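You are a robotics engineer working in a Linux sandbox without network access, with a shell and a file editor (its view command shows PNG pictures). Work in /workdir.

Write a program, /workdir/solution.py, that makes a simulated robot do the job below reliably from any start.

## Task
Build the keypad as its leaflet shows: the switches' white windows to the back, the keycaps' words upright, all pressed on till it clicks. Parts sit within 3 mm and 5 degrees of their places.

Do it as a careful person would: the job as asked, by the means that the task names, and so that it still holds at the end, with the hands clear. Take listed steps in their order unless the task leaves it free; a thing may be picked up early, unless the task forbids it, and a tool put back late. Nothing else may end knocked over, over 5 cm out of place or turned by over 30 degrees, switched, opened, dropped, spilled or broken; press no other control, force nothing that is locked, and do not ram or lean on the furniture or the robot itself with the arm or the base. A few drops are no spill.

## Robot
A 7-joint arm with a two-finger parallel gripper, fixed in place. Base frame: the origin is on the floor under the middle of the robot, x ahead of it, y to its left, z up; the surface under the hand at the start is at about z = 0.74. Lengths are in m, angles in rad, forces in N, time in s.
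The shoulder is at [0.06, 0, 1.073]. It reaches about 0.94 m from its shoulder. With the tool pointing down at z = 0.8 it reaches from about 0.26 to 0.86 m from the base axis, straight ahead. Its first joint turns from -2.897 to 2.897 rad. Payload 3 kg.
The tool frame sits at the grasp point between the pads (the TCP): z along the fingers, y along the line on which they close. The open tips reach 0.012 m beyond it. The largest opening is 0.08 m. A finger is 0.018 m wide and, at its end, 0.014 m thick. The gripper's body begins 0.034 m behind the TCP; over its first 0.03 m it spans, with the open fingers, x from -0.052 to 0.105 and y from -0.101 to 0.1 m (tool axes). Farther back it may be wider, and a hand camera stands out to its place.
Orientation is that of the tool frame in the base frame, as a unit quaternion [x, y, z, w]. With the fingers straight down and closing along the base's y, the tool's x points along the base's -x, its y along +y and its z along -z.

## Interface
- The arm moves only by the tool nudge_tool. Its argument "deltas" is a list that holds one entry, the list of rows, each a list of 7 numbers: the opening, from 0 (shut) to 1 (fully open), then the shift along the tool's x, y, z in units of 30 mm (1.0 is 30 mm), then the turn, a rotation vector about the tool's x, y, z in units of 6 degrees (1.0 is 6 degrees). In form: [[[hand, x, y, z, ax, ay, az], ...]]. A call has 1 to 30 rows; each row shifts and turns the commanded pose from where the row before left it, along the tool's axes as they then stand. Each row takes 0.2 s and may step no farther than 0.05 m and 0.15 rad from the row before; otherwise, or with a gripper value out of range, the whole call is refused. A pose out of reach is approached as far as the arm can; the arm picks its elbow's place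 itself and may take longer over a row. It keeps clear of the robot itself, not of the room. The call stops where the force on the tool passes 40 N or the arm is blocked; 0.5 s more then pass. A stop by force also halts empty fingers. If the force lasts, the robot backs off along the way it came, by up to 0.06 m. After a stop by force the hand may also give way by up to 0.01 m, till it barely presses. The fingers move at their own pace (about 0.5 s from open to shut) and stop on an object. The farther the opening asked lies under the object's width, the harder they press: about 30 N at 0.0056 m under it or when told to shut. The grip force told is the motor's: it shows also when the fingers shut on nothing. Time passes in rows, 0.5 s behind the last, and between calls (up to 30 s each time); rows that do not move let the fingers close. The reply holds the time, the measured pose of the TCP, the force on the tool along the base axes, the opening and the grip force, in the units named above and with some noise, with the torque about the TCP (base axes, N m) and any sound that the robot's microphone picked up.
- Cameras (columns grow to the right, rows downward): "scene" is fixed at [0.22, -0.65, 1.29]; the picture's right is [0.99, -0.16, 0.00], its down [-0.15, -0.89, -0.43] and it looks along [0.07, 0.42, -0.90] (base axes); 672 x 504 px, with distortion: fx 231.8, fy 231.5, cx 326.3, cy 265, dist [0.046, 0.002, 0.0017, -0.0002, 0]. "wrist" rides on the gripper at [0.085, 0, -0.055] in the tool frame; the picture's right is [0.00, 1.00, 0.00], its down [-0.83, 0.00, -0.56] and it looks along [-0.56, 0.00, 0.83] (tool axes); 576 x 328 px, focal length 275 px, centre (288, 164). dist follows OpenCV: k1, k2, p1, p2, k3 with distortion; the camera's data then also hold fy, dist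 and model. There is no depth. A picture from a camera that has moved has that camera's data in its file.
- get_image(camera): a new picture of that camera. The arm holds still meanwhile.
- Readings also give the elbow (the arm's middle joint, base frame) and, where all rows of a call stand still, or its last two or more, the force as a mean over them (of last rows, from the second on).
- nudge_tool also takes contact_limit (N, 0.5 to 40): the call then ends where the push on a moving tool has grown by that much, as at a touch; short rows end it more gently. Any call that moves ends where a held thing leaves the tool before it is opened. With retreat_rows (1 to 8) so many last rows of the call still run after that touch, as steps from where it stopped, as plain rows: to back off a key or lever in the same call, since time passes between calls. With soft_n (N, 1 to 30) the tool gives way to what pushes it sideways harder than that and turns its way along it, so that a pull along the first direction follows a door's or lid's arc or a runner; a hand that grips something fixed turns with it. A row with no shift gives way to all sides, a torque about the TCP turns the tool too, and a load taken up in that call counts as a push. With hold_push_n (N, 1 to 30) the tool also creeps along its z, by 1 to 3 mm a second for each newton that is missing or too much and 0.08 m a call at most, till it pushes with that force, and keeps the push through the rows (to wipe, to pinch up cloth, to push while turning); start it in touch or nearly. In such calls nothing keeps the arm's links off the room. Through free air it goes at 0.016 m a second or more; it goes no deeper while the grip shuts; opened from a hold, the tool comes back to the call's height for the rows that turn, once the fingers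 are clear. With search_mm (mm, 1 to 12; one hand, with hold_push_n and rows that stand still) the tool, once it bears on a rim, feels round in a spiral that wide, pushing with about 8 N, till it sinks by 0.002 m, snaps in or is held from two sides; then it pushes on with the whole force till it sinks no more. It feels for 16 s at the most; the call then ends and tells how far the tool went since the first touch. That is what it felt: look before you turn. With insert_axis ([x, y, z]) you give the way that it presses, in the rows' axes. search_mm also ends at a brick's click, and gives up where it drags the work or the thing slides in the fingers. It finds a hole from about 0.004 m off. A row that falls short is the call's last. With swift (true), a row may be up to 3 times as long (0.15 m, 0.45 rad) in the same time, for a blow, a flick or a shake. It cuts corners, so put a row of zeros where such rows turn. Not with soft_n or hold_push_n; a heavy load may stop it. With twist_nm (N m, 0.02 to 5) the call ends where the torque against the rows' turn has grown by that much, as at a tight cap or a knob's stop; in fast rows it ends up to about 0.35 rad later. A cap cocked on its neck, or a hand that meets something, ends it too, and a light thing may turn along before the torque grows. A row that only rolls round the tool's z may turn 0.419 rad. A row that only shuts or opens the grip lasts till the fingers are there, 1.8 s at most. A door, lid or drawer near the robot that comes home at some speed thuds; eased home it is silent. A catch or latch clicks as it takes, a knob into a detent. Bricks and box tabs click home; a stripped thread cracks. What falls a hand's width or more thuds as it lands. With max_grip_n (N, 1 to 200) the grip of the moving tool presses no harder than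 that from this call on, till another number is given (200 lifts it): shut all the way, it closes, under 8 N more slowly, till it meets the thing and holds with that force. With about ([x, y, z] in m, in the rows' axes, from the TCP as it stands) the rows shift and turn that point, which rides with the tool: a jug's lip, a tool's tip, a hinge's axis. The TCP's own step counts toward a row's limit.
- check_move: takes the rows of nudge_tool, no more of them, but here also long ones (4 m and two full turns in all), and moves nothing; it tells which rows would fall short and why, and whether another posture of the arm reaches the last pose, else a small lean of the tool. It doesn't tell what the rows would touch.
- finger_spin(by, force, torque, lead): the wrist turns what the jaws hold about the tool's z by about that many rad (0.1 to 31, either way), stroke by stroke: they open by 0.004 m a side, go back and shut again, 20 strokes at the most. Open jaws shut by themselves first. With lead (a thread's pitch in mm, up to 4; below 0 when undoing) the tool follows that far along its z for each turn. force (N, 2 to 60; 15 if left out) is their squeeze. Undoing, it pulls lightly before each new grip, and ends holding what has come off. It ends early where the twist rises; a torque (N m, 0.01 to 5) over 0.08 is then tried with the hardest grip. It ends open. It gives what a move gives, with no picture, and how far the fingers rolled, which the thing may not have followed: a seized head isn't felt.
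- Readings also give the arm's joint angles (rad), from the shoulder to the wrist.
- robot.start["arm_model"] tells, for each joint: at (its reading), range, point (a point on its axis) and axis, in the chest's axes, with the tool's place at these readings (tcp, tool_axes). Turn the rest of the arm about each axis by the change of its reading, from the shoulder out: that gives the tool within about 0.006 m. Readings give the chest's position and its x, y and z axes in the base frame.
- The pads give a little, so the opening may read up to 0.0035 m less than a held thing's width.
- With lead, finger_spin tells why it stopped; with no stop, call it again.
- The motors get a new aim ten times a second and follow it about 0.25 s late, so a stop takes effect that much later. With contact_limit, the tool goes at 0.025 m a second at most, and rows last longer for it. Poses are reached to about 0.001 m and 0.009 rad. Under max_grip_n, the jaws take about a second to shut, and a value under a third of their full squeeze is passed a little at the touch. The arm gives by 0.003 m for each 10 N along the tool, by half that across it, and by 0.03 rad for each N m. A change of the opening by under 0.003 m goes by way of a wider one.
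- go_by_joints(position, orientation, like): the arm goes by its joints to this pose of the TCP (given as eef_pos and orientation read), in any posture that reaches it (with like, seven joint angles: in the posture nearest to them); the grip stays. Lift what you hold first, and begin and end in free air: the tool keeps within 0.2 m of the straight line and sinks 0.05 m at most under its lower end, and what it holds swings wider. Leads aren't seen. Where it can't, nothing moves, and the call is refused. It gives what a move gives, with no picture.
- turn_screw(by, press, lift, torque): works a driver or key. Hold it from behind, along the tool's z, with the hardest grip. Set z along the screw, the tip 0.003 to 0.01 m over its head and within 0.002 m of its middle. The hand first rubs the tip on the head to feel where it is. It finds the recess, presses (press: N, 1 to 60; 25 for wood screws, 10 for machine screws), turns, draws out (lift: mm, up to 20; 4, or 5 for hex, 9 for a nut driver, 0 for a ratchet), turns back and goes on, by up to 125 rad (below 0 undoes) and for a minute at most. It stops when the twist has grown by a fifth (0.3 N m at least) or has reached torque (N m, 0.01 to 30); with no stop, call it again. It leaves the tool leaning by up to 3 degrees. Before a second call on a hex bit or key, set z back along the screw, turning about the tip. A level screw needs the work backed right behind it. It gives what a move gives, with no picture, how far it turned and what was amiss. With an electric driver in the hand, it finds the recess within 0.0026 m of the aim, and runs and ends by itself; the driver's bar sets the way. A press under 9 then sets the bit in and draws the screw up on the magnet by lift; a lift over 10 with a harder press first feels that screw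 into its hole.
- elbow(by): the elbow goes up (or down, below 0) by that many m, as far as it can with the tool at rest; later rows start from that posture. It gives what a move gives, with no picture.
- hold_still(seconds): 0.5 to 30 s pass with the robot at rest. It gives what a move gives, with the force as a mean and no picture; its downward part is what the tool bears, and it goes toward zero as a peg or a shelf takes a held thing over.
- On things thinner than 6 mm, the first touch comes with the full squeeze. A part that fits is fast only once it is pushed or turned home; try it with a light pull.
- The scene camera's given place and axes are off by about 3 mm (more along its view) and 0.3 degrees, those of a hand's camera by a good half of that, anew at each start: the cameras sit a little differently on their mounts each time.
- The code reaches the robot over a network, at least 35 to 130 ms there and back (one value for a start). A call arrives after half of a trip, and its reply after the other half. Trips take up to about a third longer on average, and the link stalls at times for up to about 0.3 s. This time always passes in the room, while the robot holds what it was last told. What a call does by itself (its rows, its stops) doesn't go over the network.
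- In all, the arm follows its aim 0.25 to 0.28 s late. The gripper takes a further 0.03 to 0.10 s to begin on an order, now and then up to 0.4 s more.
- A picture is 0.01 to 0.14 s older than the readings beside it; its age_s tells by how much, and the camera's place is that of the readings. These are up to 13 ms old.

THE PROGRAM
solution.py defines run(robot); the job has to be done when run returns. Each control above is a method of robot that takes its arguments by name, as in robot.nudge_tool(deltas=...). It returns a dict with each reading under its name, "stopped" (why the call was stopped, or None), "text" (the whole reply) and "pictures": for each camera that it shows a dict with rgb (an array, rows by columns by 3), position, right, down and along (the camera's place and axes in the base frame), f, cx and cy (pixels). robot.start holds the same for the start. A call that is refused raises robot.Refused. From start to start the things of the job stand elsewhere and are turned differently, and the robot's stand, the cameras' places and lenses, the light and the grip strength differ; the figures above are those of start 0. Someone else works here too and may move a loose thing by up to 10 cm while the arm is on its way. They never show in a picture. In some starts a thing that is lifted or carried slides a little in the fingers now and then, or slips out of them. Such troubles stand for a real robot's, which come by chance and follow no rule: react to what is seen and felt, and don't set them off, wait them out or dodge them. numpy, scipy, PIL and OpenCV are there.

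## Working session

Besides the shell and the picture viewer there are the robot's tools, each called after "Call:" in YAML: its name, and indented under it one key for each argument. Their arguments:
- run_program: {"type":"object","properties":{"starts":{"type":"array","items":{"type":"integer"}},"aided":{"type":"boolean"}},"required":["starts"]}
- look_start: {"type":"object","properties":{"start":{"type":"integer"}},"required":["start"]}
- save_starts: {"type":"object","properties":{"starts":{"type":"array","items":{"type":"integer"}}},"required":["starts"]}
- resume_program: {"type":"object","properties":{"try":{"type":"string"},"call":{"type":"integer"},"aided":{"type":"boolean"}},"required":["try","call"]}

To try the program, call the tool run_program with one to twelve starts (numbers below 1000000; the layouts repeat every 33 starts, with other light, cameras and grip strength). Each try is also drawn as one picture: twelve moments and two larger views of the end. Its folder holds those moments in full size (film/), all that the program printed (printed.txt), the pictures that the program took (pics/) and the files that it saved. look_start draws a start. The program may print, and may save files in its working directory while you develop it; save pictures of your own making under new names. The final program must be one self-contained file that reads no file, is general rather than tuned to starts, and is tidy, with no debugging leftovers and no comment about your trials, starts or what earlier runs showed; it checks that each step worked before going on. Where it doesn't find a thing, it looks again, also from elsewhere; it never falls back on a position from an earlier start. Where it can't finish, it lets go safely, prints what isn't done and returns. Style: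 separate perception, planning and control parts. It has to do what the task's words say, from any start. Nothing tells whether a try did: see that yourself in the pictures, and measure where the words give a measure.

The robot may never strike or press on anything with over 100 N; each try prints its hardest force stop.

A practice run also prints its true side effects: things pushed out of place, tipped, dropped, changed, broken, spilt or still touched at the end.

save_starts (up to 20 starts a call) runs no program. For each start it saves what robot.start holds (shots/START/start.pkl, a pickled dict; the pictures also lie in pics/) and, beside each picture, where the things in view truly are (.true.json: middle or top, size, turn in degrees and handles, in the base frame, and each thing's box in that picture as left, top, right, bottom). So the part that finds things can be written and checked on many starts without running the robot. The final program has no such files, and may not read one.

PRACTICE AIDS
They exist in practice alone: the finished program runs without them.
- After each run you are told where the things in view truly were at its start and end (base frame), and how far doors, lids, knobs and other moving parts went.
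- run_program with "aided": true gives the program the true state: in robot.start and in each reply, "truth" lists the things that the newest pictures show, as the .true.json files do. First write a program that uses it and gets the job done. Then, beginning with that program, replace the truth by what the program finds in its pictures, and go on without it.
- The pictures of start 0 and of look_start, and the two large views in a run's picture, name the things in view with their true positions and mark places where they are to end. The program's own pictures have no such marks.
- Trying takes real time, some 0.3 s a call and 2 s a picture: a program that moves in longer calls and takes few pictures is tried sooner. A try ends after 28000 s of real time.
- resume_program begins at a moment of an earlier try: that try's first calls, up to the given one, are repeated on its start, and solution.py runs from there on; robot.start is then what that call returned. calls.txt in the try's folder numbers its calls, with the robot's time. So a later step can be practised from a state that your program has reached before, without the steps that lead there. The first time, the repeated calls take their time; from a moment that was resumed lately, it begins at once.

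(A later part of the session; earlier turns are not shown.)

```bash
cd /workdir; cat src/40_kin.py src/41_plan.py src/42_place.py
```

```text
# ======================================================================================
# Planning
# ======================================================================================

def tool_down(facing):
    """The axes of a tool that points down while its camera looks towards a heading."""
    return turn(Z * facing) @ np.diag([-1.0, 1.0, -1.0])


class Kinematics:
    """The arm's joints for given poses of the tool, and paths that suit them."""

    MARGIN = 0.1
    STRAIGHTEST_ELBOW = 0.66
    UPRIGHT = np.array([0, 0, 1, 0, 0.5, 0, 0])     # how much each joint is to stay near zero

    def __init__(self, start):
        model = start["arm_model"]
        chest = pose_of(start["chest position"], np.array(start["chest axes"]).T)
        self.rest = np.array(model["at"])
        self.points = apply(chest, model["point"])
        self.axes = unit(np.array(model["axis"]) @ chest[:3, :3].T)
        self.tool = chest @ pose_of(model["tcp"], np.array(model["tool_axes"]).T)
        self.shoulder = self.points[0] * (1, 1, 0)
        self.low, self.high = (np.array(model["range"]) + (self.MARGIN, -self.MARGIN)).T
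        self.low[3] = self.STRAIGHTEST_ELBOW
        self.middle_roll = (self.low[6] + self.high[6]) / 2

    def forward(self, joints):
        """For rows of joint angles: the tool's poses, and a point on and the direction of each axis."""
        carried, points, axes = np.eye(4)[None], [], []
        for angles, point, axis in zip((joints - self.rest).T, self.points, self.axes):
            link = np.tile(np.eye(4), (len(joints), 1, 1))
            link[:, :3, :3] = Rotation.from_rotvec(np.outer(angles, axis)).as_matrix()
            link[:, :3, 3] = point - link[:, :3, :3] @ point
            carried = carried @ link
            points.append(carried[:, :3, :3] @ point + carried[:, :3, 3])
            axes.append(carried[:, :3, :3] @ axis)
        return carried @ self.tool, np.stack(points, 1), np.stack(axes, 1)

    def within_reach(self, poses):
        """A quick test of whether the stretched arm gets its wrist to where each pose needs it."""
        shoulder, elbow, wrist = self.points[[1, 3, 5]]
        offset = apply(inverse(self.tool), wrist)
        local = np.einsum("nji,nj->ni", poses[:, :3, :3], shoulder - poses[:, :3, 3])
        needed = np.hypot(np.hypot(*local[:, :2].T) - np.hypot(*offset[:2]), local[:, 2] - offset[2])
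        return needed < np.linalg.norm(elbow - shoulder) + np.linalg.norm(wrist - elbow)

    def solve(self, poses):
        """The joint angles for each pose, elbow up, and whether the arm gets there with room to spare."""
        poses = np.reshape(poses, (-1, 4, 4))
        joints = np.tile([0, 0.5, 0, 1.9, 0, 0.8, 0.0], (len(poses), 1))
        joints[:, 0] = heading((poses[:, :3, 3] - 0.2 * poses[:, :3, 2] - self.shoulder).T)
        change = self.forward(joints)[0][:, :3, :3].mT @ poses[:, :3, :3]
        joints[:, 6] = np.arctan2(change[:, 1, 0] - change[:, 0, 1], change[:, 0, 0] + change[:, 1, 1])
        for pull in np.r_[np.full(8, 0.01), np.zeros(6)]:
            reached, points, axes = self.forward(joints)
            error = np.c_[poses[:, :3, 3] - reached[:, :3, 3],
                          Rotation.from_matrix(poses[:, :3, :3] @ reached[:, :3, :3].mT).as_rotvec() * 0.3]
            slopes = np.concatenate([np.cross(axes, reached[:, None, :3, 3] - points), axes * 0.3], 2)
            weights = pull * self.UPRIGHT ** 2
            step = np.linalg.solve(slopes @ slopes.mT + np.diag(weights + 1e-4),
                                   slopes @ error[..., None] - (weights * joints)[..., None])[..., 0]
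            joints += step / np.maximum(1, np.abs(step).max(1, keepdims=True) / 0.5)
            joints[:, 3] = np.maximum(joints[:, 3], self.low[3] - 0.1)
        joints[:, 6] = wrapped(joints[:, 6] - self.middle_roll) + self.middle_roll
        fits = ((joints > self.low) & (joints < self.high)).all(1)
        fits &= np.abs(self.twists(poses) + self.middle_roll) < self.high[6] - self.middle_roll
        return joints, fits & (np.abs(error).max(1) < 0.5 * MM)

    def twists(self, poses):
        """How far the camera, were the tool set plumb, would face away from straight outward."""
        across, along = poses[..., :3, 0], poses[..., :3, 2]
        plumb = across + across[..., 2:] / (1 - along[..., 2:]) * (along - Z)
        return wrapped(heading(-plumb.T) - heading((poses[..., :3, 3] - self.shoulder).T) + self.middle_roll) - self.middle_roll

    def polar(self, pose):
        """A pose as bearing, distance, height, twist and lean, all as the shoulder sees them."""
        place = pose[:3, 3] - self.shoulder
        lean = turn_between(-Z, turn(-Z * heading(place)) @ pose[:3, 2])
        return np.r_[heading(place), np.hypot(*place[:2]), place[2], self.twists(pose), lean[:2]]

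    def from_polar(self, bearing, distance, height, twist, *lean):
        around = turn(Z * bearing)
        return pose_of(self.shoulder + around @ (distance, 0, height), around @ turn([*lean, 0]) @ tool_down(twist))

    def sweep(self, start, end):
        """Poses that lead round the shoulder, with the wrist rolling the way that its joint allows."""
        first, last = self.polar(start), self.polar(end)
        change = np.abs(last - first)
        count = int(max(np.linalg.norm(change[:3] * (0.8, 1, 1)) / 0.038, (change[0] + np.linalg.norm(change[3:])) / 0.125))
        return [self.from_polar(*values) for values in np.linspace(first, last, count + 2)]


class Relief:
    """The height of whatever stands on the bench, on a grid round the keypad's first place."""

    CELL, HALF = 1 * MM, 750

    def __init__(self, frame, height):
        self.frame, self.heights = frame, np.full((2 * self.HALF,) * 2, height, np.float32)

    def cells(self, points):
        local = apply(inverse(self.frame), points)[..., :2]
        return np.clip(np.rint(local / self.CELL).astype(int) + self.HALF, 0, 2 * self.HALF - 1)

    def window(self, points, margin):
        """The slices of the grid that hold some points, and the places of their cells."""
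        cells, margin = self.cells(points).reshape(-1, 2), int(margin / self.CELL)
        slices = tuple(map(slice, np.maximum(cells.min(0) - margin, 0), np.minimum(cells.max(0) + margin + 1, 2 * self.HALF)))
        return slices, apply(self.frame, np.stack([*((np.mgrid[slices] - self.HALF) * self.CELL), 0 * self.heights[slices]], -1))

    def under(self, points):
        return self.heights[tuple(np.moveaxis(self.cells(points), -1, 0))]

    def copy(self, least=0.0):
        return Relief(self.frame, np.maximum(self.heights, least))

    def add(self, shape, pose, margin=1 * MM):
        """Raises the relief to a shape at its pose, grown by a margin."""
        slices, places = self.window(apply(pose, shape.corners), margin)
        above = places.reshape(-1, 3) + Z
        tops = above[:, 2] - np.concatenate([shape.cast(eyes, -pose[2:3, :3])[0] for eyes in
                                             np.array_split(apply(inverse(pose), above), 1 + len(above) // 4000)])
        tops = ndimage.maximum_filter(tops.reshape(places.shape[:2]), 2 * int(margin / self.CELL) + 1)
        self.heights[slices] = np.maximum(self.heights[slices], tops)
        return self

    def gaps(self, poses, points):
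        """For each pose of the tool: how far the lowest of its points stays above the relief."""
        poses = np.reshape(poses, (-1, 4, 4))
        points = points @ poses[:, :3, :3].mT + poses[:, None, :3, 3]
        return (points[..., 2] - self.under(points)).min(1)


def viewpoint(target, facing, slant, height, pitch=0.0):
    """The tool's pose from which the camera, at a height over a target, sees it at a slant from the plumb."""
    axes = tool_down(facing) @ turn(Y * pitch)
    eye = target + turn(Z * facing) @ (-height * np.tan(slant), 0, height)
    return pose_of(eye - axes @ GIVEN_MOUNT[:3, 3], axes)


def plan_view(kinematics, relief, place, small, facings):
    """A pose for a close look at a place, from another side than those already used; None if there is none."""
    outward, poses, costs = heading(place - kinematics.shoulder), [], []
    heights, best_slant = ((0.122, 0.15, 0.19), 32 if facings else 16) if small else ((0.2, 0.25), 28)
    for twist, slant, height, pitch in itertools.product(range(-105, 196, 15), (16, 28, 36, 44, 52), heights, (0, -12, -24)):
        if slant + pitch < 45:
            poses.append(viewpoint(place, outward + twist * DEG, slant * DEG, height, pitch * DEG))
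            apart = min((abs(wrapped(outward + twist * DEG - facing)) for facing in facings), default=np.pi) / DEG
            costs.append(abs(slant - best_slant) / 10 - pitch / 12 + height / 0.03 + abs(twist) / 90 + max(80 - apart, 0) / 15)
    poses = np.array(poses)[np.argsort(costs)]
    poses = poses[relief.gaps(poses, hand_points(FULL_OPENING)) > 3 * MM]
    for first in range(0, len(poses), 200):
        reached = kinematics.solve(poses[first:first + 200])[1]
        if reached.any():
            return poses[first + reached.argmax()]
    return None


def plan_route(kinematics, relief, start, end, points):
    """Poses that lead up from one pose, along clear of the relief and down to another; None if there are none."""
    tops = [shifted(pose, Z * np.clip(2 * MM - gap, 0, 0.07)) for pose, gap in zip((start, end), relief.gaps([start, end], points))]
    least = min(2 * MM, *relief.gaps(tops, points)) - 1 * MM
    for farthest, rise in ((1, 0), (1, 0.015), (1, 0.04), (0.72, 0.015), (0.66, 0.04), (0.58, 0.08), (0.5, 0.14)):
        vias = [kinematics.from_polar(bearing, min(distance, farthest), height + rise, *rest)
                for bearing, distance, height, *rest in map(kinematics.polar, tops)]
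        stops = [tops[0], *vias, tops[1]] if rise else tops
        poses = np.array([pose for pair in itertools.pairwise(stops) for pose in kinematics.sweep(*pair)[1:]])
        if relief.gaps(poses, points).min() >= least and kinematics.solve(poses)[1][:-1].all():
            return [tops[0], *poses, end]
    return None


def plan_straightening(kinematics, relief, pose, joints):
    """A pose to which the arm can swing by its joints, clear of the relief, to get its elbow upright; None if there is none."""
    bearing, distance, height, *rest = kinematics.polar(pose)
    for farthest, rise in ((1, 0.03), (0.65, 0.08), (0.5, 0.15)):
        target = kinematics.from_polar(bearing, min(distance, farthest), min(height + rise, 1.05), *rest)
        upright, fits = kinematics.solve(target)
        if fits[0] and relief.gaps(kinematics.forward(np.linspace(joints, upright[0], 20))[0], hand_points(FULL_OPENING)).min() > 0:
            return target
    return None


DRAG = 18 * MM


@dataclass
class Grasp:
    hold: Hold
    grip: np.ndarray                  # the tool in the hold's frame, once the pads have squared the part up
    tool: np.ndarray                  # the tool in the room, as the fingers close
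    opening: float
    mounts: bool                      # whether the part can go straight to its seat


def both_ways(*values):
    return np.array([0, *(sign * value for value in values for sign in (1, -1))], float)


def best_rest(kind, hold, grip):
    """The turn about the closing line at which a part is best set down with the hand clear of the bench, and its cost."""
    corners, hand = apply(inverse(hold.frame), kind.shape.corners), apply(grip, REST_POINTS)
    for tilt, cost in kind.rests.items():
        for angle in (tilt * DEG, -tilt * DEG):
            up = np.array([-np.sin(angle), 0, np.cos(angle)])
            if (hand @ up).min() > (corners @ up).min() + 0.5 * MM:
                return angle, cost
    return None, np.inf


def grips(kind, hold, pose):
    """The ways to lay the pads on a hold whose frame is at a pose: (cost, grip, whether it mounts the part)."""
    aside = np.arange(-12, 13, 3) * MM if hold.length < 0.02 else np.arange(-60, 61, 15) * MM
    for flip, pitch in itertools.product((0, np.pi), np.arange(-180, 180, 6) * DEG):
        axes = tool_down(flip) @ turn(Y * pitch)
        if (pose[:3, :3] @ axes)[2, 2] > -np.cos(52 * DEG):
            continue
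        if pitch == 0 and (abs(pose[2, 1]) < np.sin(5 * DEG) or not kind.small):
            for offset, (rank, tips) in itertools.product(hold.places, enumerate(hold.tips)):
                yield abs(offset) / 0.012 + rank - 10, pose_of((offset, 0, tips + TIP), axes), True
        across, along = hold.face @ axes[:, 0], hold.face @ axes[:, 2]
        for offset, depth in itertools.product(aside, np.array([0, 1.5, 3, 4.5, 6, 8]) * MM):
            under = hold.face[(np.abs(across - offset) < PAD_WIDTH / 2 - 0.5 * MM) & (along < depth - 0.5 * MM)]
            grip = pose_of(hold.middle + axes @ (offset, 0, depth - TIP), axes)
            if len(under) >= 8 and grip[2, 3] + TIP * axes[2, 2] - abs(axes[2, 0]) * PAD_WIDTH / 2 > hold.deepest:
                lopsided = abs(under[:, 0].mean()) / (0.2 * hold.length) + np.linalg.norm(hold.frame[:3, 3]) / 0.04
                yield (2 * max(1 - len(under) / 36, 0) + lopsided + 0.5 * abs(offset) / aside.max()
                       + best_rest(kind, hold, grip)[1]), grip, False


def grasp_options(kind, hold, pose):
    """Grasps by a hold, also such that meet the part askew or off its middle and right it as they shut: (cost, grasp)."""
    frame = pose @ hold.frame
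    ways = [way for way in grips(kind, hold, frame) if way[0] < np.inf]
    wide, boxy = hold.width > 0.03, kind.small and kind.folds == 4
    rolls = both_ways(2, 4, 5.5) if wide else both_ways(6, 12, 18) if kind.small else both_ways(6)
    skews, slides = both_ways(10, 20) if boxy else both_ways(), both_ways(4, 8.5) if wide else both_ways()
    for roll, skew, slide in itertools.product(rolls * DEG, skews * DEG, slides * MM):
        lean = frame @ turned(X * roll + Z * skew, hold.middle) @ pose_of(Y * slide)
        deeper = pose_of(Z * (hold.width / 2 + abs(slide)) * abs(np.sin(roll)))
        spread = hold.width + hold.length * abs(np.sin(skew)) + 2 * abs(slide)
        awkward = abs(roll) / (5 * DEG) + abs(skew) / (8 * DEG) + abs(slide) / (4 * MM)
        for cost, grip, mounts in ways if abs(lean[2, 1]) < np.sin(24 * DEG) else ():
            if not (mounts and (roll or skew)):
                tool = lean @ grip @ deeper
                cost += awkward + np.arccos(min(-tool[2, 2], 1)) / (40 * DEG)
                for margin, penalty in ((7 * MM, 0), (4 * MM, 1)):
                    if spread + margin <= FULL_OPENING:
                        yield cost + penalty, Grasp(hold, grip @ deeper, tool, spread + margin, mounts)


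def plan_grasp(kinematics, relief, kind, pose, seat, failed=()):
    """The best grasp that the arm reaches with the hand clear of the relief, if possible unlike failed ones; None if there is none."""
    options = sorted((option for hold in kind.holds for option in grasp_options(kind, hold, pose)), key=lambda option: option[0])
    best = (np.inf, None)
    for first in range(0, len(options), 1000):
        if options[first][0] > best[0]:
            break
        costs, grasps = map(np.array, zip(*options[first:first + 1000]))
        tools, openings = np.array([grasp.tool for grasp in grasps]), np.array([grasp.opening for grasp in grasps])
        costs[~kinematics.within_reach(tools)] = np.inf
        for tool in failed:
            costs += 8 * ((np.linalg.norm(tools[:, :3, 3] - tool[:3, 3], axis=1) < 6 * MM) & (np.abs(tools[:, :3, 1] @ tool[:3, 1]) > 0.97))
        for opening in np.unique(openings):
            alike = np.flatnonzero((openings == opening) & (costs < best[0]))
            if len(alike):
                gaps = relief.gaps(tools[alike], hand_points(opening, grasps[alike[0]].hold.width))
                costs[alike] += np.where(gaps < 0.5 * MM, np.inf, 2 * ramp(gaps, 2 * MM, 0.5 * MM))
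        for index in np.array_split(np.argsort(costs), 10):
            index = index[costs[index] < best[0]]
            if len(index):
                seated = [seat @ grasp.grip if grasp.mounts else grasp.tool for grasp in grasps[index]]
                index = index[kinematics.solve(tools[index])[1] & kinematics.solve(seated)[1]]
            if len(index):
                best = (costs[index[0]], grasps[index[0]])
    return best[1]


def plan_drag(kinematics, relief, kind, pose):
    """The poses between which the shut fingertips, bearing on a part's top, draw it nearer; None if there are none."""
    outward = heading(pose[:3, 3] - kinematics.shoulder)
    top = apply(pose, kind.crown * Z) if tilt_of(pose) < 20 * DEG else np.r_[pose[:2, 3], apply(pose, kind.shape.corners)[:, 2].max()]
    ends = np.array([(x, y, TIP) for x in np.array([-0.5, 0.5]) * PAD_WIDTH for y in (-FINGER_THICKNESS, FINGER_THICKNESS)])
    for lean, twist in itertools.product(np.arange(5, 46, 5) * DEG, np.array([0, 90, -90, 180]) * DEG):
        axes = turn(Z * outward) @ turn(-Y * lean) @ tool_down(twist)
        edge = ends[np.argsort(ends @ axes[2])[:2]].mean(0)
        start = pose_of(top - axes @ edge, axes)
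        end = shifted(start, turn(Z * outward) @ X * -DRAG)
        poses = [shifted(start, 10 * MM * Z), start, end]
        if kinematics.solve(poses)[1].all() and relief.gaps(poses, hand_points(0)).min() > -2 * MM:
            return start, end
    return None


def plan_set_down(kinematics, relief, kind, hold, grip):
    """The tool's pose for setting a held part down on free bench, turned as on the keypad; None if there is none."""
    rest = turned(Y * (best_rest(kind, hold, grip)[0] or 0))
    rest[2, 3] -= lowest(kind.shape, rest @ inverse(hold.frame))
    slices, places = relief.window(apply(relief.frame, [(-0.45, -0.3, 0), (0.3, 0.15, 0)]), 0)
    room = ndimage.distance_transform_edt(np.pad(relief.heights[slices] < BENCH + 2 * MM, 1))[1:-1, 1:-1] * relief.CELL
    places, room = places[::15, ::15].reshape(-1, 3), room[::15, ::15].ravel()
    needed = (0.03 if kind.small else 0.085) + np.linalg.norm(hold.frame[:3, 3])
    costs = (np.abs(np.linalg.norm((places - kinematics.shoulder)[:, :2], axis=1) - 0.52) / 0.05
             + np.linalg.norm(places - relief.frame[:3, 3], axis=1) / 0.15 + 8 * ramp(room, needed + 0.025, needed / 2))
    yaws = heading(relief.frame[:3, 0]) + heading(hold.frame[:3, 0]) + np.array(sorted(range(-180, 180, 15), key=abs)) * DEG
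    corners = apply(inverse(hold.frame @ grip), kind.shape.corners)
    for place in places[np.argsort(costs)[:150:3]]:
        tools = np.array([pose_of(place, turn(Z * yaw)) @ rest @ grip for yaw in yaws])
        good = (kinematics.solve(tools)[1] & (relief.gaps(tools, corners) > -1 * MM)
                & (relief.gaps(tools, hand_points(hold.width + 6 * MM, hold.width)) > 0))
        if good.any():
            return tools[good.argmax()]
    return None


class Workplace:
    """What is known of the bench: the keypad and its progress, the floor round it and what stands tall."""

    TRAVEL_LEVEL = BENCH + 55 * MM

    def __init__(self, keypad):
        self.keypad, self.done = keypad, 0
        self.frame = pose_of((*keypad[:2, 3], BENCH), keypad[:3, :3])
        self.floor = Relief(self.frame, BENCH + CLUTTER_HEIGHT)
        self.tall = Relief(self.frame, BENCH)
        self.leaflet = None

    @property
    def fixtures(self):
        return [(keypad_shape(self.done), self.keypad)] + [(LEAFLET, self.leaflet)] * (self.leaflet is not None)

    def seat(self, step):
        return self.keypad @ step.seat

    def note_floor(self, views, points, margin, without=()):
        slices, places = self.floor.window(points, margin)
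        heights = floor_heights(views, places, [*without, self.fixtures[0]])
        self.floor.heights[slices] = np.where(np.isnan(heights), self.floor.heights[slices], heights)

    def note_tall(self, leaflet):
        """Keeps the hand off the leaflet, off whatever stands in line with it, and off walls beside the bench."""
        self.leaflet = leaflet
        slices, places = self.floor.window(apply(self.frame, [(-1, -1, 0), (1, 1, 0)]), 0)
        covered = self.floor.heights > BENCH + 1 * MM
        wide = cv2.morphologyEx(np.uint8(covered), cv2.MORPH_OPEN, np.ones((70, 70))) > 0
        behind = apply(inverse(leaflet), places)[..., 1]
        self.tall.heights[wide] = BENCH + np.maximum(behind[wide] * LEAFLET_SLOPE, 0)
        shown = np.flatnonzero((self.floor.heights < BENCH + 1 * MM).sum(1) > 30)
        self.tall.heights[:shown[0]] = self.tall.heights[shown[-1]:] = BENCH + 1
        self.tall.add(LEAFLET, leaflet, 3 * MM)

    def obstacles(self):
        return self.floor.copy(self.tall.heights).add(*self.fixtures[0])

    def airspace(self):
        return self.tall.copy(self.TRAVEL_LEVEL)
```

```bash
cd /workdir; cat src/50_arm.py src/55_scout.py src/60_job.py
```

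```text
# ======================================================================================
# Control
# ======================================================================================

class Mishap(Exception):
    """Something did not go as planned; the step may be tried again."""


STILL = np.zeros(6)


class Arm:
    """Moves the tool and keeps the newest readings."""

    ROW_SHIFT, ROW_TURN, ROWS = 0.03, 6 * DEG, 30

    def __init__(self, robot):
        self.robot = robot
        self.kinematics = Kinematics(robot.start)
        self.camera = Camera()
        self.hand = 1.0
        self.sounds = ""
        self.take(robot.start)
        self.aim = self.pose              # the commanded pose, round which friction scatters the true one

    def take(self, reply):
        self.pose = pose_of(reply["eef_pos"], Rotation.from_quat(reply["orientation"]).as_matrix())
        self.joints, self.width = np.array(reply["joint angles"]), reply["width"]
        self.force = np.array(reply.get("mean force", reply["force"]))
        self.sounds += str(reply.get("heard", ""))
        return reply

    @property
    def clicked(self):
        """Whether something has snapped home since the sounds were cleared, and not come off again."""
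        return self.sounds.rfind("snap") > self.sounds.rfind("pop")

    def steps(self, steps, **options):
        """Makes steps in the tool's own axes; returns whether none was stopped."""
        for first in range(0, len(steps), self.ROWS):
            chunk = np.array(steps[first:first + self.ROWS])
            rows = np.c_[np.full(len(chunk), self.hand), chunk[:, :3] / self.ROW_SHIFT, chunk[:, 3:] / self.ROW_TURN]
            stopped = self.take(self.robot.nudge_tool(deltas=[rows.tolist()], **options))["stopped"]
            self.aim = self.pose if stopped or "hold_push_n" in options else reduce(stepped, chunk, self.aim)
            if stopped:
                return False
            if np.linalg.norm(self.force) < 1.5:
                lag = step_between(self.aim, self.pose)
                self.aim = stepped(self.aim, lag * (0.2 + 0.8 * ramp(np.linalg.norm(lag[:3]), 1.3 * MM, 2.5 * MM)))
        return True

    def through(self, poses, stride=0.04, swing=0.13, rest=0, **options):
        """Goes in straight lines through poses, then stands still for some rows."""
        steps, last = [], self.aim
        for pose in poses:
            whole = step_between(last, pose)
            count = int(max(np.linalg.norm(whole[:3]) / stride, np.linalg.norm(whole[3:]) / swing)) + 1
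            path = [stepped(last, whole * k / count) for k in range(count + 1)]
            steps += [step_between(*pair) for pair in itertools.pairwise(path)]
            last = pose
        return self.steps(steps + [STILL] * rest, **options)

    def settle(self, pose, within=0.4 * MM, tries=5):
        """Corrects the last fraction of a millimetre."""
        for _ in range(tries):
            error = step_between(self.pose, pose)
            if np.abs(error[:3]).max() < within and np.abs(error[3:]).max() < within / 0.06:
                break
            self.through([pose], rest=1)

    def travel(self, relief, target, load=np.zeros((0, 3))):
        """Goes to a pose by a route that keeps the hand and its load clear of the relief."""
        points = np.vstack([hand_points(max(self.width, self.hand * FULL_OPENING)), load])
        route = plan_route(self.kinematics, relief, self.pose, target, points)
        if route is None:
            raise Mishap("there is no free way for the arm")
        if not self.through(route, rest=2):
            raise Mishap("the arm was stopped on its way")
        self.settle(target, 3 * MM, 2)
        if np.linalg.norm(self.pose[:3, 3] - target[:3, 3]) > 6 * MM:
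            raise Mishap("the arm fell short")

    def straighten(self, relief):
        """Swings the elbow back upright where it has drifted aside and there is room to do so."""
        pose = plan_straightening(self.kinematics, relief, self.pose, self.joints) if abs(self.joints[2]) > 0.55 else None
        if pose is not None:
            self.take(self.robot.go_by_joints(position=pose[:3, 3].tolist(), like=self.kinematics.solve(pose)[0][0].tolist(),
                                              orientation=Rotation.from_matrix(pose[:3, :3]).as_quat().tolist()))
            self.aim = self.pose

    def feel_to(self, pose, limit):
        """Goes slowly towards a pose; returns whether it got there without meeting anything."""
        while True:
            left = np.linalg.norm(self.pose[:3, 3] - pose[:3, 3])
            if self.through([pose], 2.5 * MM, contact_limit=limit):
                return True
            if np.linalg.norm(self.pose[:3, 3] - pose[:3, 3]) > left - 1 * MM or np.linalg.norm(self.force) > limit:
                return False

    def move_by(self, offset, stride=0.01, **options):
        return self.through([shifted(self.aim, offset)], stride, **options)

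    def open_to(self, opening):
        """Sets the opening that the fingers take on with the next move."""
        self.hand = float(np.clip(opening / FULL_OPENING, 0, 1))

    def set_opening(self, opening, **options):
        self.open_to(opening)
        self.steps([STILL], **options)

    def picture(self):
        return View(self.robot.get_image(camera="wrist")["pictures"]["wrist"], self.width, self.camera)


@dataclass
class Sighting:
    kind: Kind
    fit: Fit
    views: list


class Scout:
    """Takes the camera round to find the keypad and the parts."""

    SURVEY = [(0.17, -0.26, 15), (-0.04, -0.26, 15), (-0.24, -0.24, 15), (-0.24, -0.02, 0), (-0.04, -0.02, 0), (0.17, -0.02, 0)]
    AROUND_KEYPAD = [(90, 10, 0.17, 25), (0, 34, 0.15, 0), (90, 40, 0.13, 0), (180, 34, 0.15, 0), (180, 10, 0.17, 25)]
    AT_KEYPAD = [(90, 22, 0.135, 0), (90, 8, 0.15, 20), (90, 38, 0.125, 0)]

    def __init__(self, arm):
        self.arm, self.kinematics = arm, arm.kinematics
        self.place = None
        self.overview, self.leads = [], {}

    def look_from(self, pose):
        self.arm.straighten(self.place.airspace())
        self.arm.open_to(FULL_OPENING)
        self.arm.travel(self.place.airspace(), pose)
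        return self.arm.picture()

    def look_at(self, target, facing, slant, height, pitch=0.0):
        """A view of a target from as near to a facing (against the keypad's x) as the arm manages; all angles in degrees."""
        facings = heading(self.place.keypad[:3, 0]) + (facing + np.array([0, 15, -15, 30, -30, 50, -50, 75, -75])) * DEG
        poses = np.array([viewpoint(target, facing, slant * DEG, height, pitch * DEG) for facing in facings])
        good = self.kinematics.solve(poses)[1] & (self.place.airspace().gaps(poses, hand_points(FULL_OPENING)) > 0)
        return [self.look_from(poses[good.argmax()])] if good.any() else []

    def seek_keypad(self, shape):
        """Sweeps the bench from high above till the keypad shows."""
        bearing, best = self.kinematics.polar(self.arm.pose)[0], Fit(np.eye(4))
        for distance, height in ((0.42, 1.02), (0.34, 1.02), (0.52, 1.06)):
            for trial in sorted(np.arange(-60, 61, 30) * DEG, key=lambda trial: abs(trial - 0.6 * bearing)):
                self.arm.through(self.kinematics.sweep(self.arm.pose, self.kinematics.from_polar(trial, distance, height, 0, 0, 0)), rest=3)
                fit = find_base(self.arm.picture(), shape)
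                if fit.score > best.score and np.hypot(*fit.pose[:2, 3]) < 0.85:
                    best = fit
                if best.score > 0.62:
                    return best.pose
            if best.score > 0.5:
                return best.pose
        raise Mishap("the keypad's base is not to be seen")

    def get_bearings(self):
        """Finds the base, calibrates the camera on it and surveys the bench."""
        self.place = Workplace(self.seek_keypad(BASE))
        views = [view for spec in self.AROUND_KEYPAD for view in self.look_at(self.place.keypad[:3, 3], *spec)]
        self.arm.camera.mount = GIVEN_MOUNT
        fit = fit_shape(BASE, self.place.keypad, views, (6, 4, 3, 2, 1.5, 1.5), ON_LEVEL, np.repeat([2 * MM, 3e-3], 3))
        if fit.score < 0.55:
            self.arm.camera.mount = GIVEN_MOUNT
            raise Mishap("the base does not show where it was seen")
        self.place = Workplace(fit.pose)
        self.survey()

    def survey(self):
        place, first = self.place, self.place.leaflet is None
        self.overview = [view for x, y, pitch in self.SURVEY for view in self.look_at(apply(place.frame, (x, y, 0)), 90, 0, 0.29, pitch)]
        self.leads = {}
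        if not first and not self.follow_keypad(self.look_at(place.keypad[:3, 3], *self.AT_KEYPAD[0]), place.done):
            self.regain_keypad()
        if first:
            self.arm.camera.grey = np.median([np.median(view.rgb[60:200], (0, 1)) for view in self.overview[:3]], 0) / BENCH_TINT
        place.note_floor(self.overview, apply(place.frame, [(-0.7, -0.36, 0), (0.6, 0.5, 0)]), 0)
        if first:
            place.note_tall(find_leaflet(self.overview[3:], place.frame))

    def follow_keypad(self, views, count, least_change=0.0, hiding=()):
        """Brings the pose of the keypad, so many steps on, up to date; returns whether the views show it."""
        place = self.place
        fit = fit_shape(keypad_shape(count), place.keypad, views, (6, 4, 3, 2, 1.5), ON_LEVEL, hiding=hiding)
        if fit.score > 0.4 and np.linalg.norm(step_between(place.keypad, fit.pose)[[0, 1, 5]] * (1, 1, 0.07)) > least_change:
            place.keypad = fit.pose
        return fit.score > 0.4

    def regain_keypad(self):
        """Finds the keypad again after it has been moved."""
        place, shape = self.place, keypad_shape(self.place.done)
        fits = [fit for fit in (find_base(view, shape) for view in self.overview) if np.linalg.norm(fit.pose[:3, 3] - place.frame[:3, 3]) < 0.25]
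        best = max(fits, key=lambda fit: fit.score, default=Fit(place.keypad))
        place.keypad = best.pose if best.score > 0.4 else self.seek_keypad(shape)
        self.follow_keypad(self.look_at(place.keypad[:3, 3], *self.AT_KEYPAD[0]), place.done)

    def inspect(self, steps, count):
        """Looks at the keypad, so many steps on, from more sides while in doubt; returns how far some steps' parts are from home."""
        views, rises = [], np.full(len(steps), np.inf)
        for spec in self.AT_KEYPAD:
            views += self.look_at(self.place.keypad[:3, 3], *spec)
            if self.follow_keypad(views, count):
                rises = np.abs([rise_of(step, self.place.keypad, count, views) for step in steps])
                if (rises < SEAT_PLAY).all():
                    break
        return rises

    def leads_for(self, kind):
        """The places, likeliest first, at which the last survey showed something like a part of this kind."""
        if kind not in self.leads:
            grid = level_grid(self.place.frame, (-0.56, 0.4), (-0.34, 0.4), kind.radius / 5)
            found = spots(kind, self.overview, grid, np.array([6, 11, 16]) * MM, self.place.fixtures)
            aside = lambda spot: ramp(apply(inverse(self.place.frame), spot)[0], 0.27, 0.31)
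            ranked = sorted(((strength - 0.2 * aside(spot), spot) for strength, spot in found), key=lambda pair: -pair[0])
            self.leads[kind] = [spot for strength, spot in ranked[:sum(step.kind is kind for step in STEPS) + 3] if strength > 0.1]
        return self.leads[kind]

    def examine(self, kind, lead):
        """Looks closely at a place from several sides; a sighting if such a part lies there."""
        views, facings, known = [], [], self.place.fixtures
        reach = 3.5 * kind.radius if kind.small else 2.6 * kind.radius
        for _ in range(4):
            pose = plan_view(self.kinematics, self.place.airspace(), lead, kind.small, facings)
            if pose is None:
                return None
            views.append(self.look_from(pose))
            facings.append(heading(-pose[:3, 0]))
            grid = level_grid(pose_of((*lead[:2], BENCH)), (-reach, reach), (-reach, reach), kind.radius / 10)
            rises = np.arange(4, 24, 2) * MM if len(views) > 1 else [lead[2] - BENCH]
            near = [(strength - 0.1 * np.hypot(*(spot - lead)[:2]) / kind.radius, spot) for strength, spot in spots(kind, views, grid, rises, known)]
            if not near:
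                return None
            lead = max(near, key=lambda pair: pair[0])[1]
            if len(views) > 1:
                fit = locate(kind, views, lead, known[:1])
                belief = conviction(kind, fit, views)
                if belief > 1 or belief > 0.6 and len(views) == 4:
                    self.place.note_floor(views, fit.pose[:3, 3], kind.radius + 0.06, [(kind.shape, fit.pose)])
                    return Sighting(kind, fit, views)
                if belief < 0:
                    return None
        return None

    def find(self, kind):
        """Follows the leads, and surveys again when they run out."""
        for again in range(2):
            leads = self.leads_for(kind)
            while leads:
                sighting = self.examine(kind, leads.pop(0))
                if sighting:
                    return sighting
            self.survey()
        raise Mishap(f"no {kind.name} is to be seen")

    def expect(self, kind, place):
        self.leads_for(kind).insert(0, place)


@dataclass
class Held:
    kind: Kind
    hold: Hold
    grip: np.ndarray                  # the tool in the hold's frame

    @property
    def part(self):
        """The part's pose in the tool's frame."""
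        return inverse(self.hold.frame @ self.grip)

    @property
    def corners(self):
        return apply(self.part, self.kind.shape.corners)


class Fitter:
    """Picks parts up, sets them down and presses them home."""

    PUSH, ROOM = 6.0, 6 * MM

    def __init__(self, arm, scout):
        self.arm, self.scout, self.kinematics = arm, scout, arm.kinematics
        self.held = None
        self.failed_grasps = []

    @property
    def place(self):
        return self.scout.place

    def carry(self, target):
        self.arm.travel(self.place.airspace(), target, self.held.corners)
        self.check_grip()

    def check_grip(self):
        hold = self.held.hold
        if not (-3.2 if hold.length < 4 * MM else -2) * MM < self.arm.width - hold.width < 0.8 * MM:
            raise Mishap(f"the fingers do not hold the {self.held.kind.name} as they should")

    def pick(self, sighting, grasp):
        arm, kind, pose = self.arm, sighting.kind, sighting.fit.pose
        up = unit(Z - grasp.tool[:3, 1] * grasp.tool[2, 1])
        self.scout.expect(kind, pose[:3, 3])
        arm.open_to(grasp.opening)
        arm.travel(self.place.airspace(), shifted(grasp.tool, 28 * MM * up))
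        view = arm.picture()
        again = fit_shape(kind.shape, pose, [view], (3, 2, 1.5), np.repeat([0.5 * MM, 0.02], 3))
        if again.score < 0.3 or np.linalg.norm(again.pose[:3, 3] - pose[:3, 3]) > 1.5 * MM:
            raise Mishap(f"the {kind.name} is no longer as it was seen")
        freedom = LEVEL if tilt_of(pose) < 0.01 * DEG else RIGID
        pose, seen = fit_shape(kind.shape, pose, [*sighting.views, view], (2, 1.5), freedom).pose, pose
        tool = pose @ inverse(seen) @ grasp.tool
        self.failed_grasps.append(tool)
        arm.through([shifted(tool, 20 * MM * up)], rest=1)
        if not arm.feel_to(tool, 3) and np.linalg.norm(arm.pose[:3, 3] - tool[:3, 3]) > 1 * MM:
            raise Mishap(f"the fingers met something beside the {kind.name}")
        arm.settle(tool, 0.5 * MM, 3)
        arm.set_opening(0, max_grip_n=20 if kind.small else 30)
        off = (inverse(pose @ grasp.hold.frame) @ arm.pose)[:3, 3] - (inverse(pose @ grasp.hold.frame) @ tool)[:3, 3]
        self.held = Held(kind, grasp.hold, shifted(grasp.grip, off * (1, 0, 1)))
        self.check_grip()
        arm.move_by(25 * MM * up, 6 * MM)
        self.check_grip()
        self.scout.leads_for(kind).pop(0)
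        self.failed_grasps.clear()

    def let_go(self):
        self.arm.set_opening(self.arm.width + self.ROOM)
        self.held = None
        self.arm.move_by(25 * MM * Z, 6 * MM)

    def set_down(self):
        arm, held = self.arm, self.held
        tool = plan_set_down(self.kinematics, self.place.obstacles(), held.kind, held.hold, held.grip)
        if tool is None:
            raise Mishap(f"there is no free place for the {held.kind.name}")
        arm.travel(self.place.airspace(), shifted(tool, 12 * MM * Z), held.corners)
        arm.feel_to(shifted(tool, -3 * MM * Z), 2)
        self.scout.expect(held.kind, (arm.pose @ held.part)[:3, 3])
        self.let_go()

    def drag_nearer(self, sighting):
        arm, kind, pose = self.arm, sighting.kind, sighting.fit.pose
        way = plan_drag(self.kinematics, self.place.obstacles(), kind, pose)
        if way is None:
            raise Mishap(f"the fingers cannot get at the {kind.name}")
        start, end = way
        arm.open_to(0)
        arm.travel(self.place.airspace(), shifted(start, 10 * MM * Z))
        arm.feel_to(shifted(start, -3 * MM * Z), 2)
        arm.move_by(end[:3, 3] - start[:3, 3], 2 * MM, hold_push_n=3)
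        arm.move_by(25 * MM * Z, 6 * MM)
        self.scout.expect(kind, pose[:3, 3] + end[:3, 3] - start[:3, 3])

    def regard_held(self, view):
        """Brings the grip up to date; returns whether the part still sits fit for mounting."""
        held = self.held
        freedom = np.array([1, 1e-3, 1e-5, 1e-3, 1e-3, 1e-3] if held.kind.small else [1, 3e-4, 1, 0.01, 1, 2e-3])
        frame = view.tool @ inverse(held.grip)
        fit = fit_shape(held.kind.shape, frame, [view], (4, 3, 2, 1.5), freedom)
        if held.kind.small:
            return fit.score > 0.25 and abs(step_between(frame, fit.pose)[0]) < 3 * MM
        held.grip = inverse(fit.pose) @ view.tool
        return fit.score > 0.4

    def insert(self, step):
        """Takes the held part to its seat and puts it in; returns False if it has to be taken anew."""
        arm, place, held, kind = self.arm, self.place, self.held, step.kind
        seated = place.seat(step) @ held.grip
        aside = -45 * MM * seated[:3, 0] + 40 * MM * Z if kind.small else -0.125 * place.keypad[:3, 1] + 0.11 * Z
        self.carry(shifted(seated, aside))
        view = arm.picture()
        if not self.scout.follow_keypad([view], place.done, 0 if kind.small else 2.5 * MM, [(kind.shape, view.tool @ held.part)]):
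            raise Mishap("the keypad is no longer where it was")
        if not self.regard_held(view):
            return False
        seated = place.seat(step) @ held.grip
        self.carry(shifted(seated, (kind.entry + 6 * MM) * Z))
        arm.through([shifted(seated, (kind.entry + 1.5 * MM) * Z)], 2 * MM, rest=2)
        arm.settle(shifted(seated, (kind.entry + 1.5 * MM) * Z), 0.6 * MM, 3)
        arm.steps([STILL] * 3)
        arm.sounds, unloaded = "", arm.force
        entered = lambda: arm.clicked or arm.pose[2, 3] - seated[2, 3] < max(kind.entry - 2.2 * MM, 1 * MM)
        self.creep(seated, unloaded, 3.0, entered)
        if not entered():
            arm.steps([STILL] * 3, hold_push_n=self.PUSH, search_mm=3)
        if not entered():
            arm.move_by(20 * MM * Z)
            return False
        self.creep(seated, unloaded, self.PUSH, lambda: arm.clicked)
        self.let_go()
        return True

    def creep(self, seated, unloaded, push, done):
        """Lowers the held part in small steps, giving way to side forces, till it bears with a push or is done."""
        arm = self.arm
        for _ in range(25):
            left, force = arm.pose[2, 3] - seated[2, 3], arm.force - unloaded
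            if done() or force[2] > push or left < -2.5 * MM:
                return
            sideways = force * (1, 1, 0) * 0.15 * MM * ramp(np.hypot(*force[:2]), 0.7, 1.5)
            down = np.clip((push + 1 - force[2]) * 0.25 * MM, 0.4 * MM, 1.5 * MM if left > 3 * MM else 0.8 * MM)
            arm.move_by(sideways - down * Z, rest=2)

    def press(self, step):
        """Presses on a part in its seat with the shut fingertips."""
        arm, seat = self.arm, self.place.seat(step)
        tools = np.array([seat @ pose_of(step.kind.crown + TIP * Z, tool_down(facing)) for facing in (0, np.pi)])
        tool = tools[self.kinematics.solve(tools)[1].argmax()]
        arm.open_to(0)
        arm.travel(self.place.airspace(), shifted(tool, 12 * MM * Z))
        arm.feel_to(shifted(tool, -3 * MM * Z), 2)
        arm.steps([STILL] * 8, hold_push_n=1.5 * self.PUSH)
        arm.move_by(25 * MM * Z, 6 * MM)

    def secure(self, step):
        """Makes sure that the part just put in is home, and presses it if it has not clicked or stands proud."""
        count = self.place.done + 1
        rise = self.scout.inspect([step], count)[0]
        if rise < 6 * MM and (rise > SEAT_PLAY or not self.arm.clicked and step.kind is not BOARD_KIND):
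            self.press(step)
            rise = self.scout.inspect([step], count)[0]
        if rise > (3 * MM if self.arm.clicked else SEAT_PLAY):
            self.scout.expect(step.kind, self.place.seat(step)[:3, 3])
            raise Mishap(f"the {step.kind.name} does not show in its seat")

    def mount(self, step):
        """Finds a part, takes it anew till it is held the right way, and puts it in its seat."""
        for _ in range(7):
            sighting = self.scout.find(step.kind)
            grasp = plan_grasp(self.kinematics, self.place.obstacles(), step.kind, sighting.fit.pose,
                               self.place.seat(step), self.failed_grasps)
            if grasp is None:
                self.drag_nearer(sighting)
                continue
            self.pick(sighting, grasp)
            if grasp.mounts and self.insert(step):
                return self.secure(step)
            self.set_down()
        raise Mishap(f"the {step.kind.name} does not come to lie right")

    def empty_hand(self):
        """Gets the hand empty and clear after a mishap."""
        arm = self.arm
        arm.steps([STILL] * 4)
        if self.held and arm.width > 3 * MM and arm.pose[2, 3] > BENCH + 0.04:
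            try:
                return self.set_down()
            except Mishap:
                if arm.width > 3 * MM:
                    arm.feel_to(shifted(arm.pose, (BENCH - arm.pose[2, 3]) * Z), 2)
        if self.held:
            self.scout.expect(self.held.kind, np.r_[arm.pose[:2, 3], BENCH + 8 * MM])
            self.let_go()
        else:
            arm.move_by(25 * MM * Z, 6 * MM)


# ======================================================================================
# The job
# ======================================================================================

def attempt(action, fitter, tries=5):
    """Does something, with a fresh look round after each mishap; returns whether it came off."""
    for again in range(tries):
        try:
            if again and fitter.place:
                fitter.scout.survey()
            action()
            return True
        except Mishap as mishap:
            print(f"Trouble: {mishap}.")
            fitter.empty_hand()
    return False


def run(robot):
    arm = Arm(robot)
    scout = Scout(arm)
    fitter = Fitter(arm, scout)
    left = list(STEPS)
    if attempt(scout.get_bearings, fitter):
        while left and attempt(lambda: fitter.mount(left[0]), fitter):
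            scout.place.done += 1
            if not left.pop(0).kind.small:
                attempt(scout.survey, fitter)
    if not left:
        topmost = [step for step in STEPS if step.kind.word or step.kind is KNOB_KIND]
        left = [step for step, rise in zip(topmost, scout.inspect(topmost, len(STEPS))) if rise > 3 * MM]
    arm.move_by(0.06 * Z, 0.03)
    print("Not done: " + ", ".join(step.name for step in left) if left else "The keypad is built.")
```

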